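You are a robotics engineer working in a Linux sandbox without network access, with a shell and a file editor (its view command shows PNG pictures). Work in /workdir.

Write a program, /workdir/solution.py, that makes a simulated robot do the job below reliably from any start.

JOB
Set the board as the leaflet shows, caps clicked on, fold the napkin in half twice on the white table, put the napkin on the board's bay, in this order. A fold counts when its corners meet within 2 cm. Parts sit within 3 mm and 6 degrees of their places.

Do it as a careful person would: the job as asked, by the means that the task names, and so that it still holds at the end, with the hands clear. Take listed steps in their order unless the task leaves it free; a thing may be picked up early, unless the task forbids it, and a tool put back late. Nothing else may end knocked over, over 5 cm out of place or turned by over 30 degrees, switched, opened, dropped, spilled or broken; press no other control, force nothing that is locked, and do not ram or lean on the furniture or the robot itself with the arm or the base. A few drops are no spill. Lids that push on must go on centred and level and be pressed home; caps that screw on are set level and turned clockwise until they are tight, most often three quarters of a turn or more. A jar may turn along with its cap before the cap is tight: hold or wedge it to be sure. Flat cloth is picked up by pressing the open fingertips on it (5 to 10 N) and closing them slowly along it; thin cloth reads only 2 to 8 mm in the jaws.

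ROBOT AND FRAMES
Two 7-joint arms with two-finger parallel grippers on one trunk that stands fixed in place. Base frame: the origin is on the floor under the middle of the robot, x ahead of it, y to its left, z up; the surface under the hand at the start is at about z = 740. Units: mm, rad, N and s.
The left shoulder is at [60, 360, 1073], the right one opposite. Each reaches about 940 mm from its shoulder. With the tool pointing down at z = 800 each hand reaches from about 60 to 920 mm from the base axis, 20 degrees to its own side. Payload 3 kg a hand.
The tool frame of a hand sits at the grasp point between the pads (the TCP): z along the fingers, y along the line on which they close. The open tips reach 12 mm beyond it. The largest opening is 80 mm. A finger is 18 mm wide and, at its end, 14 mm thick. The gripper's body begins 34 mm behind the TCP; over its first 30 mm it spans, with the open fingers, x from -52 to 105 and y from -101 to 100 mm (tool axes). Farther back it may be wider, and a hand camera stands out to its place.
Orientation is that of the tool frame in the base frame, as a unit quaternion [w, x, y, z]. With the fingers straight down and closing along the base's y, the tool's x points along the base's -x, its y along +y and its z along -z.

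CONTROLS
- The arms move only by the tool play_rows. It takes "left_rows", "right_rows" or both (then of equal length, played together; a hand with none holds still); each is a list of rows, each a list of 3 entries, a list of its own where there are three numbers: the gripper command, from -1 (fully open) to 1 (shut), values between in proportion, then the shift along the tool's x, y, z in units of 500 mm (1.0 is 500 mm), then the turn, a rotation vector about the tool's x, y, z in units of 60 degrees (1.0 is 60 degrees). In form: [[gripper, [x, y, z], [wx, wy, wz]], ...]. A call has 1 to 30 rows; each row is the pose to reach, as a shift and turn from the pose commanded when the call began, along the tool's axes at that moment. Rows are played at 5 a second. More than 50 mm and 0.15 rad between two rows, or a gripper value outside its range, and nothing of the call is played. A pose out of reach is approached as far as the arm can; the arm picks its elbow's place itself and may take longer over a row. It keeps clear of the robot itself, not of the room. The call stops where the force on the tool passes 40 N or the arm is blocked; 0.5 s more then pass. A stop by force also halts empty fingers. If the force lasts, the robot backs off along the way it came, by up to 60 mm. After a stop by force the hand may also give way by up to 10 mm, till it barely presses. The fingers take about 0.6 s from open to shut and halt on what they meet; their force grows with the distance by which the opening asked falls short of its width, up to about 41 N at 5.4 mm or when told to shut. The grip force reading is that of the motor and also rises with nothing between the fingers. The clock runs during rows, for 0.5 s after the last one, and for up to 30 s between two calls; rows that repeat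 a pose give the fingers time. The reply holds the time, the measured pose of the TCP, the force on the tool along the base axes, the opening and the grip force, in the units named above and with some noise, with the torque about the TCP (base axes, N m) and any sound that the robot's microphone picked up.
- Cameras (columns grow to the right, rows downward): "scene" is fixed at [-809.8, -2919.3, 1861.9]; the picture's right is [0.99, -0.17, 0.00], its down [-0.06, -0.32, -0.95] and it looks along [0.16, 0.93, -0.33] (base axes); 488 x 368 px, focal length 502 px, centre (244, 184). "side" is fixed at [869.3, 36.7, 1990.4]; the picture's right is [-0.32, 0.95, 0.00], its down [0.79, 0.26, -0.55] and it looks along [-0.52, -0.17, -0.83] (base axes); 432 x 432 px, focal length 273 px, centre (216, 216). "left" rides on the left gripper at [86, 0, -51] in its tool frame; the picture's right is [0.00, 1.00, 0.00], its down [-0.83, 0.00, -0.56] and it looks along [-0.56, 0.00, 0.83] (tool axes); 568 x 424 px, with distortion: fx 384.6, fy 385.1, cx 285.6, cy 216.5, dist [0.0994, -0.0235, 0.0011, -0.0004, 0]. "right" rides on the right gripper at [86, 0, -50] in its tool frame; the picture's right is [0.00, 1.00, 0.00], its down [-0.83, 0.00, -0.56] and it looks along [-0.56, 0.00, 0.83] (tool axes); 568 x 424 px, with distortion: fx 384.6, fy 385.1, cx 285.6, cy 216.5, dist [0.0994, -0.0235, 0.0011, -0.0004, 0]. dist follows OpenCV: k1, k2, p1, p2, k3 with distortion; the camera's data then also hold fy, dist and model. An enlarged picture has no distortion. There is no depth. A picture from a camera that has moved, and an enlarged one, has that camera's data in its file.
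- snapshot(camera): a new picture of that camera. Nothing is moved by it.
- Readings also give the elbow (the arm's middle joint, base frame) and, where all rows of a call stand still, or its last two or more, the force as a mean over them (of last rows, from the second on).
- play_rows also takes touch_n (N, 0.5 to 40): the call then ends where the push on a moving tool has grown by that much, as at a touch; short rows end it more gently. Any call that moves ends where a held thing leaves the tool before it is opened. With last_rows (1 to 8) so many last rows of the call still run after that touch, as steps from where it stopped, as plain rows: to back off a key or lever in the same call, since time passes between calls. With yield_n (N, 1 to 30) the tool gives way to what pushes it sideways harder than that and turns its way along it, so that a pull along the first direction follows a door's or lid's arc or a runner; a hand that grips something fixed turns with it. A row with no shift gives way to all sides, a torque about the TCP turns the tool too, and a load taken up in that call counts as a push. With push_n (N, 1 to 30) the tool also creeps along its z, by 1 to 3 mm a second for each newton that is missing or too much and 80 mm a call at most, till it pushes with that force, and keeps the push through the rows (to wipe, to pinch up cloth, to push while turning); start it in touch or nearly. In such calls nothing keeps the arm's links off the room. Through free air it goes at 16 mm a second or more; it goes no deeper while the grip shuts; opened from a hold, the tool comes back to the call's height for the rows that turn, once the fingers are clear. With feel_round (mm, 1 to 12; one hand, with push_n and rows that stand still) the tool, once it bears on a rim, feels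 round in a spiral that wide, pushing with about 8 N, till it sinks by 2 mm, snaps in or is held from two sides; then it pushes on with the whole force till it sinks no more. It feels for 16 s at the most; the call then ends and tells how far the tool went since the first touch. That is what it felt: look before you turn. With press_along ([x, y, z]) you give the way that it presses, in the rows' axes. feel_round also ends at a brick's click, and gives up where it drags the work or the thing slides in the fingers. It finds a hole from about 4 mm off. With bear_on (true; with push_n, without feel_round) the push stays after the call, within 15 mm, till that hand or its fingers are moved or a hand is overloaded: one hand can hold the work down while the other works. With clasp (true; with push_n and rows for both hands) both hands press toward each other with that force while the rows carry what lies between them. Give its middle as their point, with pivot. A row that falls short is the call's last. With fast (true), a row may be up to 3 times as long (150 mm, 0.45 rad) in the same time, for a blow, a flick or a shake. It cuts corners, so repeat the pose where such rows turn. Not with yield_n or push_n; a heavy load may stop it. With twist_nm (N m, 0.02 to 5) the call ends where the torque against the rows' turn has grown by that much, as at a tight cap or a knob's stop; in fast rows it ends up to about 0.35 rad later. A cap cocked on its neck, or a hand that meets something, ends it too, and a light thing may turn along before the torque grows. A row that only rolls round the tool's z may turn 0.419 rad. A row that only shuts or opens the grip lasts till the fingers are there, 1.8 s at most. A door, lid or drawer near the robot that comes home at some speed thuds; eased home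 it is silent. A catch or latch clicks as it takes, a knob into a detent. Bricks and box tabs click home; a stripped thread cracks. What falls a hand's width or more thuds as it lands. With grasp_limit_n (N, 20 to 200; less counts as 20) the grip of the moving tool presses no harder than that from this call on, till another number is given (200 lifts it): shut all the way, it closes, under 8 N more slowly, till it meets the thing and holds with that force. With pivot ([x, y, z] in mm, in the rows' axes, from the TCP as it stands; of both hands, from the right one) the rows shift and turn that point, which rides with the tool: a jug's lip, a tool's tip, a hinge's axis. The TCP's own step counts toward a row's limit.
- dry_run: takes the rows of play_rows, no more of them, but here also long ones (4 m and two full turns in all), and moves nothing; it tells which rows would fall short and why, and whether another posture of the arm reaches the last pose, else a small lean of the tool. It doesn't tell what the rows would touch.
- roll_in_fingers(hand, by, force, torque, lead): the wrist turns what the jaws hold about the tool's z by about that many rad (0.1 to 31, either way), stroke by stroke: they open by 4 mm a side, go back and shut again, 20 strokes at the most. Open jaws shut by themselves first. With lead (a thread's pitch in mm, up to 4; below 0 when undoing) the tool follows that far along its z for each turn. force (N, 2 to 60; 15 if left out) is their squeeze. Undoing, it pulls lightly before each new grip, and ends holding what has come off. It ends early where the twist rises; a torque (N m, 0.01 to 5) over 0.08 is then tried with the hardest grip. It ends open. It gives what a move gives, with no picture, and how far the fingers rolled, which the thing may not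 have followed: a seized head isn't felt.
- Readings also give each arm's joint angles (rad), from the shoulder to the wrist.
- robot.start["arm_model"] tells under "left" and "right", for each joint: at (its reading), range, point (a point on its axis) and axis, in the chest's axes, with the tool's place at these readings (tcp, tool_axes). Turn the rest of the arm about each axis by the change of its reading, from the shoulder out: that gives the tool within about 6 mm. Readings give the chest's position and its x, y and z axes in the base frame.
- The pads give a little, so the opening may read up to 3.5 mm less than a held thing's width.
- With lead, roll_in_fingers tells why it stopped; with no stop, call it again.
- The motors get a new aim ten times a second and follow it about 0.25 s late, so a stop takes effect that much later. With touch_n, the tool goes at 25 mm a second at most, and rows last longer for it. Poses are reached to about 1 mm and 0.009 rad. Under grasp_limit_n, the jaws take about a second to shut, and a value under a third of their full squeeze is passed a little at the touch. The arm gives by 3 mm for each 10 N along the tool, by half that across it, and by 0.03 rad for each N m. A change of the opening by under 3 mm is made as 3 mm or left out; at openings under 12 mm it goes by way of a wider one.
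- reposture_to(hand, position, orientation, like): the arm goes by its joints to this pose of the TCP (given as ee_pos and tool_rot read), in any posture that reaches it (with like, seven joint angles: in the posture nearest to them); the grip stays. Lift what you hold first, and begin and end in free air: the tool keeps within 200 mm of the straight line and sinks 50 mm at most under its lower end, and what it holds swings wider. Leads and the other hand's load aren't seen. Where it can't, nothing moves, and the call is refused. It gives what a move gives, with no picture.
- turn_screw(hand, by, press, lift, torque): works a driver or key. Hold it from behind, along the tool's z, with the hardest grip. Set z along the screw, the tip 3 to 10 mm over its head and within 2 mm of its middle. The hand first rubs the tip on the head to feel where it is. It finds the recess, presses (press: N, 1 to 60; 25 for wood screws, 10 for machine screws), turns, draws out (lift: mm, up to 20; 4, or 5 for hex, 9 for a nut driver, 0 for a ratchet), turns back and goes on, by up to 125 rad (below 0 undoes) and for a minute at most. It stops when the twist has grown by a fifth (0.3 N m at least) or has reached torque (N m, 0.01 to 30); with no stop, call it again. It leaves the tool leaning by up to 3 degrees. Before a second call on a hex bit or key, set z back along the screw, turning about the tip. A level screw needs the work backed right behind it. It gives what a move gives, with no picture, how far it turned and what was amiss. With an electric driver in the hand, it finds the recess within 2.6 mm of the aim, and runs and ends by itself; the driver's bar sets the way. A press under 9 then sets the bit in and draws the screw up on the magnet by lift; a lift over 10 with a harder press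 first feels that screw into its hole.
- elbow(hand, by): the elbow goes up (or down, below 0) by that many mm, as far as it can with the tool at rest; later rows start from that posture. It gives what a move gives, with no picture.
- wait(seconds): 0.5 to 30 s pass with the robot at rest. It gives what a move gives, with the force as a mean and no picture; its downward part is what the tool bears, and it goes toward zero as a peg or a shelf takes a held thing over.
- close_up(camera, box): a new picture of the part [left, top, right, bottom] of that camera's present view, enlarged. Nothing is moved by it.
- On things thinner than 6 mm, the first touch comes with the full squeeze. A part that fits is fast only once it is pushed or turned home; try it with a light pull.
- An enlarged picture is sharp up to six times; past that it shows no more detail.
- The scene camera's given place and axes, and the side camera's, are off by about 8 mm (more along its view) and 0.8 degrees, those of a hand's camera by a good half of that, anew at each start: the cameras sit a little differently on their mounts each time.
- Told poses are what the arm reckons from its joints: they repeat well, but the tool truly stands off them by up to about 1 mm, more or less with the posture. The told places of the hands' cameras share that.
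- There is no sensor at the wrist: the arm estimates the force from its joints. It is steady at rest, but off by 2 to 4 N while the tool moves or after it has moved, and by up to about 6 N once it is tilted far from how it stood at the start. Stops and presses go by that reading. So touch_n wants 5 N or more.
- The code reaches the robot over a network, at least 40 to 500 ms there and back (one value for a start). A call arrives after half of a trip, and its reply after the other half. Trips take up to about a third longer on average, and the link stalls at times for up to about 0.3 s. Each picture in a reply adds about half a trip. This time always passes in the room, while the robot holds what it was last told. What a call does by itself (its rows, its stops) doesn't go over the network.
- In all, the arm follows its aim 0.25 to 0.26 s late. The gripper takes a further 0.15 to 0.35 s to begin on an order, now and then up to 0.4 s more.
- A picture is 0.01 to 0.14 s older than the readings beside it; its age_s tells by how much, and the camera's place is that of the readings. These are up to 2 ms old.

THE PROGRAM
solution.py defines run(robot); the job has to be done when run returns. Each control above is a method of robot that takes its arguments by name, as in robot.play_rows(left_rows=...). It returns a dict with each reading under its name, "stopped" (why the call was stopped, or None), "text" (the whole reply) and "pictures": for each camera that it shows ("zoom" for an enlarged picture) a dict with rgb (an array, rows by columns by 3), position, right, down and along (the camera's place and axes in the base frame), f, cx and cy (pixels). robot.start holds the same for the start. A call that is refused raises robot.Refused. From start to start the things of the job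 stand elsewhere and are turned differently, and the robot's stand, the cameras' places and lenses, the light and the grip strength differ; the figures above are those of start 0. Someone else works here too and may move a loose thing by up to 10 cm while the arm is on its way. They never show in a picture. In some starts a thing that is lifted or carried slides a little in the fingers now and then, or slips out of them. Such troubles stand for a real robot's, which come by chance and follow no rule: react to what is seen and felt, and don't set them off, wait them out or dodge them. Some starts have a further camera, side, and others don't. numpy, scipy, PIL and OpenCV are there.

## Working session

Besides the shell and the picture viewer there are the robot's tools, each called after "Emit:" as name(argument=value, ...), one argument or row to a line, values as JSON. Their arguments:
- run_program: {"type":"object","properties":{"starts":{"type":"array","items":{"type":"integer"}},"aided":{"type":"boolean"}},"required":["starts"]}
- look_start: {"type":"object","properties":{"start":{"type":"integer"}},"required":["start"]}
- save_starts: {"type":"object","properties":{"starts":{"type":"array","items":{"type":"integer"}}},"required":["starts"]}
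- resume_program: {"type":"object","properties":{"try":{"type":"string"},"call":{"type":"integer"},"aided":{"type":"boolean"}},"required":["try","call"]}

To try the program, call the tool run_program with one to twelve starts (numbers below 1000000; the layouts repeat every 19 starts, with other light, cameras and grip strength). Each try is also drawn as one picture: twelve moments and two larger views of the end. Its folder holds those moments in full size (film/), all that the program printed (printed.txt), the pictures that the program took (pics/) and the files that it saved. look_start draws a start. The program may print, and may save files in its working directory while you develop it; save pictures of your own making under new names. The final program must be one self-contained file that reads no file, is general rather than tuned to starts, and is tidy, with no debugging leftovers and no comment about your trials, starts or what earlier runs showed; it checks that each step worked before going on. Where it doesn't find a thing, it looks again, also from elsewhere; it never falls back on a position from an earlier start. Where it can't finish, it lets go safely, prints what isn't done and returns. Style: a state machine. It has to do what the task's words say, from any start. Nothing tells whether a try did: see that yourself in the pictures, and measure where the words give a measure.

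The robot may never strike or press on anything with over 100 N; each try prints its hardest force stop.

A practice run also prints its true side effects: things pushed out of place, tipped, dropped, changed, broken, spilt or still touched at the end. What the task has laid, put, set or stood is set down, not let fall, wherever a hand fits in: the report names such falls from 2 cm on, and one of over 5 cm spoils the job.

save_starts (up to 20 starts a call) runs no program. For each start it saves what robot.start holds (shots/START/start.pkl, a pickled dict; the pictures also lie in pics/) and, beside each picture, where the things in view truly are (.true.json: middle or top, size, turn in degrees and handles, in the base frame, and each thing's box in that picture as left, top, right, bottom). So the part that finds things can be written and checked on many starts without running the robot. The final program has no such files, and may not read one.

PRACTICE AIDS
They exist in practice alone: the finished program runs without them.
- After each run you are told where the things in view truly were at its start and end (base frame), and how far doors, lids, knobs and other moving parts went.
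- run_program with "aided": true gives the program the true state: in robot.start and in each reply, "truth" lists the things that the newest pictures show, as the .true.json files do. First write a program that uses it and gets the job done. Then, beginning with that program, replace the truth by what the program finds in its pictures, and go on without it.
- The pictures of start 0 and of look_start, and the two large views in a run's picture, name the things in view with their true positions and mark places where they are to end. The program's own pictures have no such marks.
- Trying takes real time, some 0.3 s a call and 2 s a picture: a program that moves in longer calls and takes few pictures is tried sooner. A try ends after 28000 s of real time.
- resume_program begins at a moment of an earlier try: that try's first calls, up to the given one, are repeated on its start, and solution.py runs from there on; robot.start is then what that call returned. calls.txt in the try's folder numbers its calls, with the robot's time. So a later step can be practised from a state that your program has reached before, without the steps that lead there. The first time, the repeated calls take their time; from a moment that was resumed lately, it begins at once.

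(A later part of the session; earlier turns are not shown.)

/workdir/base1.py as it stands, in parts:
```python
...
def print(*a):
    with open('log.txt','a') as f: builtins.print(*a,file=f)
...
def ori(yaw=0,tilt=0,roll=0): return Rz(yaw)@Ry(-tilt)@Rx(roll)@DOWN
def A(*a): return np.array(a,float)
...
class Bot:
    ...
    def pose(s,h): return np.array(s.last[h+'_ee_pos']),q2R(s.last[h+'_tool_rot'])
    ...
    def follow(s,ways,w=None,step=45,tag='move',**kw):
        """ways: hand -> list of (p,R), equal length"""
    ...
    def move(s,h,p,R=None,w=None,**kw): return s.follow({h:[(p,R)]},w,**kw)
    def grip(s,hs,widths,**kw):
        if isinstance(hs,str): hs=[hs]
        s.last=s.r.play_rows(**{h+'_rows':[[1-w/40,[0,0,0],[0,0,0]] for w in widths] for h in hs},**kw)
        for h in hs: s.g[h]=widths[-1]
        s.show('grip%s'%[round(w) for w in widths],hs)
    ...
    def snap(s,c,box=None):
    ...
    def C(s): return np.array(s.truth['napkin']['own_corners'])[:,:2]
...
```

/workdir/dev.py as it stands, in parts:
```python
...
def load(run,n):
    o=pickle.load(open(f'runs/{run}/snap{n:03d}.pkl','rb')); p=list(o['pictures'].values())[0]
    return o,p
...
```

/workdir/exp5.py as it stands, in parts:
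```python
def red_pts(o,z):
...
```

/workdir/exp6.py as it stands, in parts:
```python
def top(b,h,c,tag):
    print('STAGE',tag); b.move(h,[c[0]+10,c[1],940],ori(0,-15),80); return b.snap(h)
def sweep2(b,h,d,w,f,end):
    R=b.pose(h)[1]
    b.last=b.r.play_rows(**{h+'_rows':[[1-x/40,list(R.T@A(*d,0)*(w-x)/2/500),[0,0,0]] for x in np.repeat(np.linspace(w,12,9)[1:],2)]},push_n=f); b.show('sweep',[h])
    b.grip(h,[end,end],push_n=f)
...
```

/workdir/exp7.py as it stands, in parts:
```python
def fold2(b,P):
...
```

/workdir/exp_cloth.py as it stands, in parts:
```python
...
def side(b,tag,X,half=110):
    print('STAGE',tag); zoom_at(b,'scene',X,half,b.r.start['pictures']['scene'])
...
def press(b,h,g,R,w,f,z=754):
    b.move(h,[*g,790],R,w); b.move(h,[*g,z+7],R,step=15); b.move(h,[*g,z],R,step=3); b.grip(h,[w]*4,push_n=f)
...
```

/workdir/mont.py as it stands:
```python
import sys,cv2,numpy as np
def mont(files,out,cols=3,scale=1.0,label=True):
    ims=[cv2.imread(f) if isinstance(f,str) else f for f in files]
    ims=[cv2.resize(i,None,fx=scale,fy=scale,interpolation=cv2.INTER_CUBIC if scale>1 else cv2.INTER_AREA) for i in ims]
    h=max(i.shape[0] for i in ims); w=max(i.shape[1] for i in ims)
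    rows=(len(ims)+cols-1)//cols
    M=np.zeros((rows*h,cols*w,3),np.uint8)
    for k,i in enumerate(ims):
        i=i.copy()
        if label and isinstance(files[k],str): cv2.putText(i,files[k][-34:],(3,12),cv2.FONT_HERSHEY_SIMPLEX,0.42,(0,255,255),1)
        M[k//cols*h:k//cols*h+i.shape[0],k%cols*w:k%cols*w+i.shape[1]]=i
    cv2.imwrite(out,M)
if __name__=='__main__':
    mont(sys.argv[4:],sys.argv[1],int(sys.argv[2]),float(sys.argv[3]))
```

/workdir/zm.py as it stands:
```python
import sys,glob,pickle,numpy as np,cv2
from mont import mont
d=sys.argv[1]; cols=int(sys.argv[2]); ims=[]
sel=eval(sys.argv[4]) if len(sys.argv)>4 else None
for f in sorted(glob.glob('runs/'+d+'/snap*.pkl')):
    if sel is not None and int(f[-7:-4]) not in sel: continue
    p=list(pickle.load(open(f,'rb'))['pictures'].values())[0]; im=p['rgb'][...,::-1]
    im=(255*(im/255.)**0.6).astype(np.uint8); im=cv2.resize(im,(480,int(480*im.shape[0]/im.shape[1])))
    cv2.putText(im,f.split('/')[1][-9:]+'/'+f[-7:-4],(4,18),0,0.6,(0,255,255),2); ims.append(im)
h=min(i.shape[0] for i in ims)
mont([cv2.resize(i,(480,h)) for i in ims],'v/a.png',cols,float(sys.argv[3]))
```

```bash
cd /workdir; grep REL runs/026_start361/log.txt; python zm.py 026_start361 3 1.1 "range(2,8)"
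```

```text
REL (0, 770) [[-17, -20, 8], [0, 0, 0], [-2, 0, 1], [3, 12, 0]] 3.4
REL (-5, 790) [[-16, -20, 7], [0, 0, 0], [-1, 0, 1], [4, 12, 0]] 3.4
REL (-50, 792) [[-16, -20, 7], [0, 0, 0], [-2, 0, 1], [3, 12, 0]] 3.4
REL (-100, 792) [[-17, -21, 3], [0, 0, 0], [-1, 0, 1], [4, 11, 0]] 3.4
REL (-150, 792) [[-17, -22, 26], [0, 0, 0], [-1, 2, 4], [2, 7, 0]] 3.4
REL (-200, 792) [[-18, -26, 7], [0, 0, 0], [-1, -1, 0], [4, 8, 0]] 3.4
```

View /workdir/v/a.png

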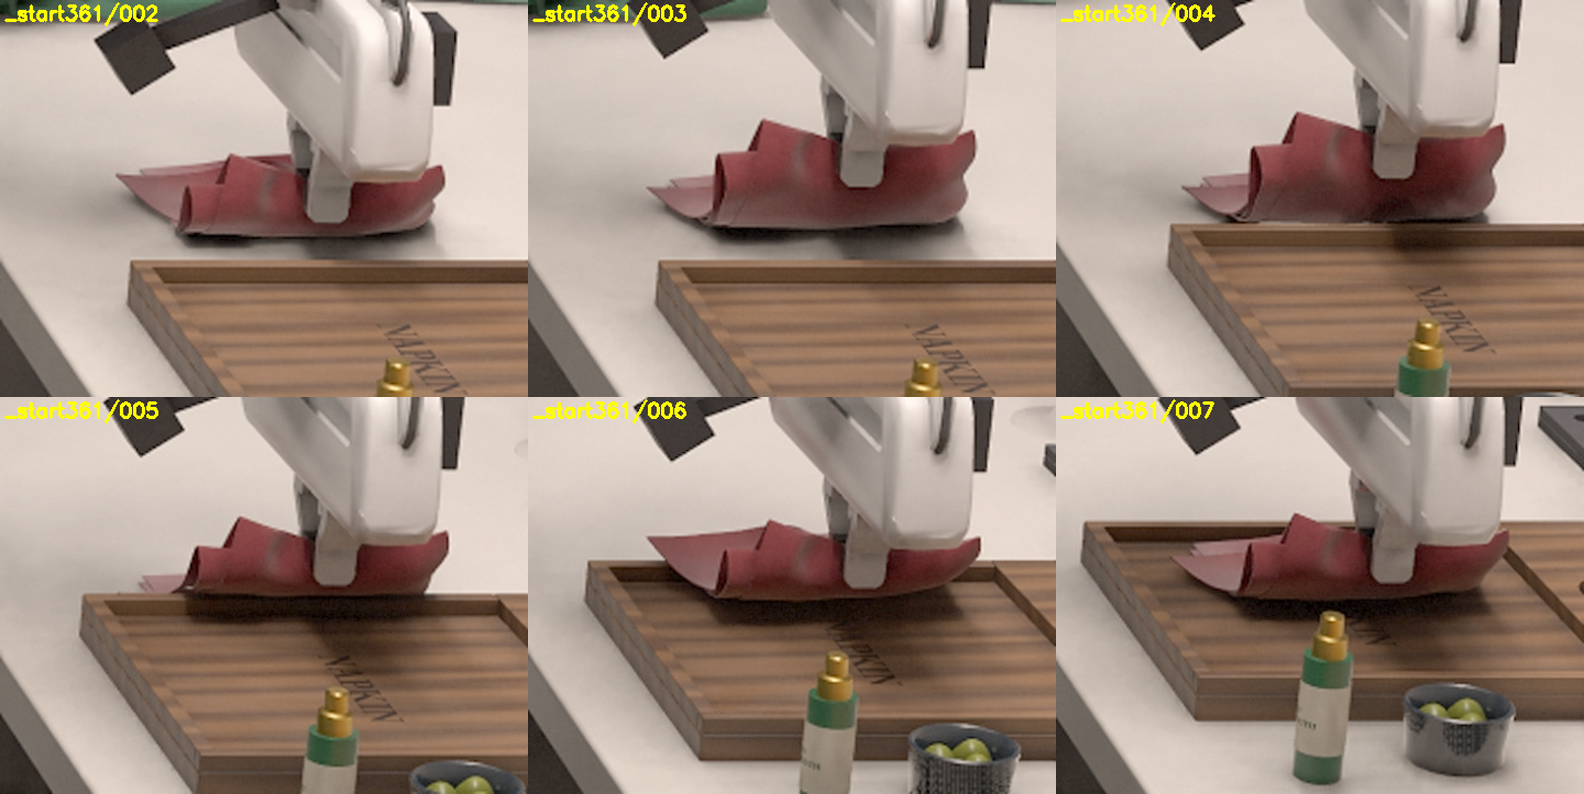

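```bash
cd /workdir; for s in 361 366 378 380 404 405 399; do echo == $s; sed -n '/STAGE press/,$p' runs/025_start$s/log.txt | grep -v "STAGE\|  >" | sed 's/t=[0-9.]* r=[0-9]*//; s/; the commanded.*one//' | cut -c1-130 | head -9 | tail -8; done; python - <<'E'
import glob,pickle,cv2,numpy as np
from mont import mont
ims=[]
for k in (5,6):
  for s in (366,378,380,404):
    f='runs/025_start%d/snap%03d.pkl'%(s,k)
    p=list(pickle.load(open(f,'rb'))['pictures'].values())[0]
    im=cv2.resize((255*(p['rgb'][...,::-1]/255.)**0.6).astype(np.uint8),(488,368))
    cv2.putText(im,'%d/%d'%(s,k),(4,24),0,0.9,(0,255,255),2); ims.append(im)
mont(ims,'v/a.png',4,0.8)
E
```

```text
== 361
sweep   l [455.1, 21.5, 754.0] F=[-1.4, -7.5, 19.0] w=13.6 gf=7.9
grip[4, 4]   l [455.3, 22.4, 754.1] F=[-2.1, -6.4, 18.5] w=5.9 gf=8.4
   snap 5 left [[398, 121, 751], [400, 118, 741], [398, 118, 742], [404, 130, 741]] 768.0 0.24
move  stopped in row 4 (left hand): the held thing left the tool l [453.6, 17.6, 769.1] F=[-1.7, -0.7, -1.4] w=3.4 gf=0.3
move   l [448.8, -178.2, 791.9] F=[-0.3, 0.9, -0.9] w=3.4 gf=0.7
   snap 6 scene [[371, -104, 760], [388, -77, 754], [388, -79, 755], [392, -70, 755]] 811.0 0.24
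move   l [450.4, -199.0, 772.2] F=[-1.6, 0.4, 0.0] w=3.7 gf=1.2
grip[20, 40, 40]   l [450.2, -199.0, 772.0] F=[-1.4, 0.3, -0.2] w=39.7 gf=0.0
== 366
sweep  stopped in row 14 (left hand): the held thing left the tool l [512.3, 22.5, 754.9] F=[0.6, -0.1, -0.4] w=16.6 gf=0.0
grip[4, 4]   l [513.7, 21.2, 755.1] F=[-4.4, 2.1, 18.2] w=9.6 gf=19.3
   snap 5 left [[447, 111, 748], [452, 117, 741], [445, 118, 742], [455, 119, 742]] 773.0 0.23
move  stopped in row 4 (left hand): the held thing left the tool l [512.8, 9.0, 781.5] F=[0.3, -0.2, -2.2] w=4.1 gf=2.8
move   l [499.6, -172.1, 791.4] F=[2.1, 0.4, -1.3] w=4.1 gf=2.4
   snap 6 scene [[437, -88, 761], [450, -66, 754], [443, -70, 754], [451, -76, 755]] 814.0 0.23
move   l [500.7, -192.2, 773.1] F=[-0.7, 1.9, 1.2] w=5.5 gf=6.5
grip[20, 40, 40]   l [500.3, -191.9, 772.8] F=[0.2, 2.0, -1.8] w=39.6 gf=0.1
== 378
sweep   l [456.6, -19.7, 754.2] F=[-0.6, -6.0, 25.5] w=12.3 gf=3.8
grip[4, 4]   l [456.5, -18.9, 754.3] F=[-2.1, -4.3, 28.0] w=8.6 gf=18.6
   snap 5 left [[390, 68, 749], [394, 63, 741], [390, 62, 741], [393, 72, 741]] 767.0 0.21
move  stopped in row 4 (left hand): the held thing left the tool l [454.3, -23.5, 763.8] F=[1.4, -1.7, 0.7] w=3.1 gf=1.7
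move   l [450.0, -223.5, 791.4] F=[0.2, 1.9, 0.1] w=3.1 gf=1.4
   snap 6 scene [[383, -135, 770], [386, -128, 767], [387, -127, 768], [394, -120, 772]] 800.0 0.22
move   l [450.6, -245.2, 773.2] F=[-0.3, -0.6, 3.6] w=3.1 gf=1.7
grip[20, 40, 40]   l [450.5, -244.9, 772.9] F=[-0.7, -1.3, 2.2] w=40.0 gf=0.1
== 380
sweep  stopped in row 16 (left hand): the held thing left the tool l [457.1, 44.1, 754.9] F=[1.1, -0.8, 3.7] w=10.4 gf=1.3
grip[4, 4]   l [457.7, 42.7, 754.3] F=[-1.4, 2.6, 18.0] w=5.1 gf=7.9
   snap 5 left [[398, 120, 752], [398, 117, 741], [396, 120, 742], [401, 130, 741]] 778.0 0.2
move  stopped in row 4 (left hand): the held thing left the tool l [456.6, 34.4, 770.8] F=[0.7, 0.3, 0.9] w=3.6 gf=1.8
move   l [449.9, -157.8, 791.1] F=[1.3, -0.2, 1.3] w=3.6 gf=1.7
   snap 6 scene [[403, -73, 765], [410, -53, 767], [406, -61, 765], [418, -64, 765]] 809.0 0.22
move   l [450.1, -178.8, 772.9] F=[0.1, 1.2, 2.9] w=3.6 gf=2.1
grip[20, 40, 40]   l [450.0, -178.7, 772.9] F=[0.0, 1.1, 2.7] w=39.7 gf=0.1
== 404
sweep  stopped in row 12 (left hand): the held thing left the tool l [512.2, 20.1, 754.7] F=[0.5, -0.6, 2.2] w=18.9 gf=0.1
grip[6, 6]   l [513.8, 18.7, 754.2] F=[-3.1, 0.0, 18.9] w=8.0 gf=9.8
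   snap 5 left [[563, 120, 749], [560, 122, 741], [560, 128, 742], [569, 122, 742]] 768.0 0.24
move  stopped in row 3 (left hand): the held thing left the tool l [512.1, 13.0, 766.9] F=[-0.6, -0.6, -1.3] w=5.4 gf=0.7
move   l [500.4, -183.4, 791.2] F=[-0.5, -1.6, -0.8] w=5.4 gf=0.1
   snap 6 scene [[556, -84, 767], [546, -75, 768], [546, -77, 768], [556, -80, 767]] 802.0 0.23
move   l [500.0, -203.2, 772.7] F=[0.0, -1.0, -0.2] w=5.4 gf=0.8
grip[20, 40, 40]   l [500.0, -202.9, 772.6] F=[0.0, -1.1, -0.2] w=39.4 gf=0.1
== 405
sweep   l [475.2, -24.6, 755.3] F=[-0.7, -6.4, 17.7] w=11.2 gf=2.2
grip[4, 4]   l [475.3, -23.6, 754.9] F=[-1.2, -5.3, 18.0] w=5.6 gf=6.8
   snap 5 left [[436, 58, 754], [448, 67, 741], [444, 67, 742], [447, 69, 742]] 782.0 0.21
move  stopped in row 3 (left hand): the held thing left the tool l [473.0, -28.6, 766.5] F=[0.0, 0.3, -0.5] w=3.6 gf=0.7
move   l [470.2, -220.6, 792.1] F=[0.6, 0.1, 0.5] w=3.2 gf=0.0
   snap 6 scene [[418, -135, 773], [428, -102, 741], [426, -100, 741], [438, -108, 752]] 792.0 0.27
move   l [469.4, -239.8, 772.0] F=[-0.1, -2.0, 0.7] w=3.2 gf=0.7
grip[20, 40, 40]   l [469.5, -240.0, 772.4] F=[-0.1, -2.2, 0.8] w=40.1 gf=0.1
== 399
sweep  stopped in row 16 (left hand): the held thing left the tool l [461.6, 34.4, 754.4] F=[0.7, -0.4, 3.4] w=12.0 gf=0.1
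grip[6, 6]   l [462.3, 34.0, 754.4] F=[-3.6, 1.6, 16.7] w=5.7 gf=4.6
   snap 5 left [[515, 117, 754], [509, 127, 741], [509, 134, 742], [520, 127, 741]] 778.0 0.23
move   l [449.6, -169.4, 784.3] F=[-0.4, -0.7, -0.5] w=5.7 gf=0.1
   snap 6 scene [[525, -101, 762], [491, -20, 752], [495, -22, 756], [524, -85, 754]] 800.0 0.24
move   l [450.1, -190.1, 771.7] F=[0.1, -0.4, 0.6] w=5.7 gf=0.6
grip[20, 40, 40]   l [450.1, -190.2, 772.1] F=[0.1, -0.7, 0.9] w=39.5 gf=0.1
move   l [450.2, -189.6, 861.6] F=[0.5, 1.0, 0.2] w=39.5 gf=0.0
```

View /workdir/v/a.png

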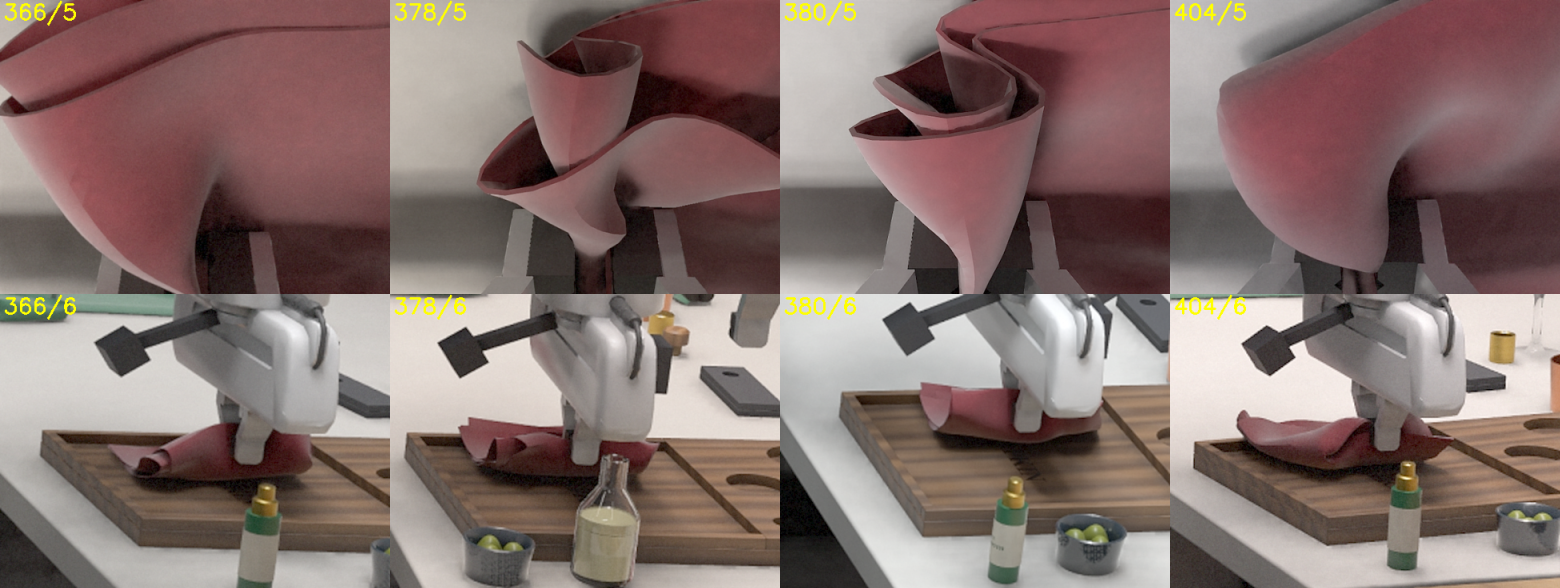

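```bash
cd /workdir
cat > exp8.py <<'E'
def go(b,h,way,**k):
    for _ in range(4):
        b.follow({h:way},**k)
        if not b.last['stopped']: return
        if len(way)>3:
            p=b.pose(h)[0]; i=int(np.argmin([np.linalg.norm(np.array(q)-p) for q,R in way])); way=way[min(i+1,len(way)-1):]
def turn(b,h,k,by):
    b.move(h,[*k,820],ori(-by/2),60); press(b,h,k,ori(-by/2),60,8,757)
    for y in ((0,by/2) if by>100 else (by/2,)): b.follow({h:[(b.pose(h)[0],ori(y))]},push_n=8)
    b.move(h,[*k,830])
def planz(b,P):
    B,c=fold2(b,P); h='left'
    turn(b,h,c,P['turn'])
    X=red_pts(top(b,h,c,'turned'),745); C=b.C(); back=np.percentile(X[:,1],99.5)
    if P['turn']==135: front=np.percentile(X[:,1],0.05); x=X[X[:,1]<front+25,0].mean()
    else: x=np.median(X[:,0]); front=np.percentile(X[abs(X[:,0]-x)<20,1],0.2); m=X[:,1]<front+35; x=(np.percentile(X[m,0],1)+np.percentile(X[m,0],99))/2+P['dx']
    w=P['wr']; yw=P['yw']; R=ori(yw,0,P['rr'])
    if yw:
        b.move(h,[x,front+P['ins'],860],R); press(b,h,A(x,front+P['ins']),R,w,P['fr'],754); b.grip(h,list(np.repeat(np.linspace(w,14,7)[1:],2)),push_n=P['fr']); b.grip(h,[P['er']]*2,push_n=P['fr'])
    else: press(b,h,A(x,front+P['ins']-w/2),R,w,P['fr'],756); sweep2(b,h,A(0,1),w,P['fr'],P['er'])
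    print('STAGE swept'); b.snap(h,[100,200,470,424])
    p=b.pose(h)[0]; e=A(B[0]-65+P['dx'],B[1]+(front+back)/2-p[1])*[1,0]+[0,B[1]-((front+back)/2-p[1])]; zt=P['zt']; R=ori(yw)
    go(b,h,[([p[0],p[1]-8,zt],R)],step=8); side(b,'lifted',[*p[:2]+A(0,50),770])
    go(b,h,[([e[0],e[1]+20,zt],R)],step=10)
    go(b,h,[([*e,772],R)],step=6); b.grip(h,[20,40,50]); b.move(h,b.pose(h)[0]+A(0,0,90),step=20)
    b.move(h,[B[0]-90,B[1]+20,940],ori(0,-15),80); print('STAGE bay'); b.snap(h)
E
cat > par.py <<'E'
Z=dict(fn=planz,w=53,f=8,roll=1.2,across=62,end=4,over=1,arc=0.9,ze=766,iron=1,turn=135,wr=56,ins=42,fr=12,rr=0,er=0,zt=794,dx=0,yw=0)
X={**Z,'yw':90,'wr':80,'ins':26,'fr':7}
S={**Z,'turn':90,'wr':42,'ins':34,'rr':2,'fr':18}
Rl={**Z,'turn':180,'wr':54,'ins':40,'fr':26}
PARAMS={418:Z,423:{**Z,'ins':56,'wr':70},424:{**Z,'ins':32,'wr':46},435:X,437:{**X,'ins':36},442:{**X,'ins':44,'fr':12},443:S,454:{**S,'ins':28,'wr':36,'rr':4},456:{**S,'dx':-35},461:Rl,462:{**Rl,'dx':40,'fr':14},473:{**Z,'turn':180,'yw':90,'wr':50,'ins':12,'fr':10}}
E
cat base1.py exp_cloth.py exp5.py exp6.py exp7.py exp8.py par.py > solution.py
```

```text
(no output)
```

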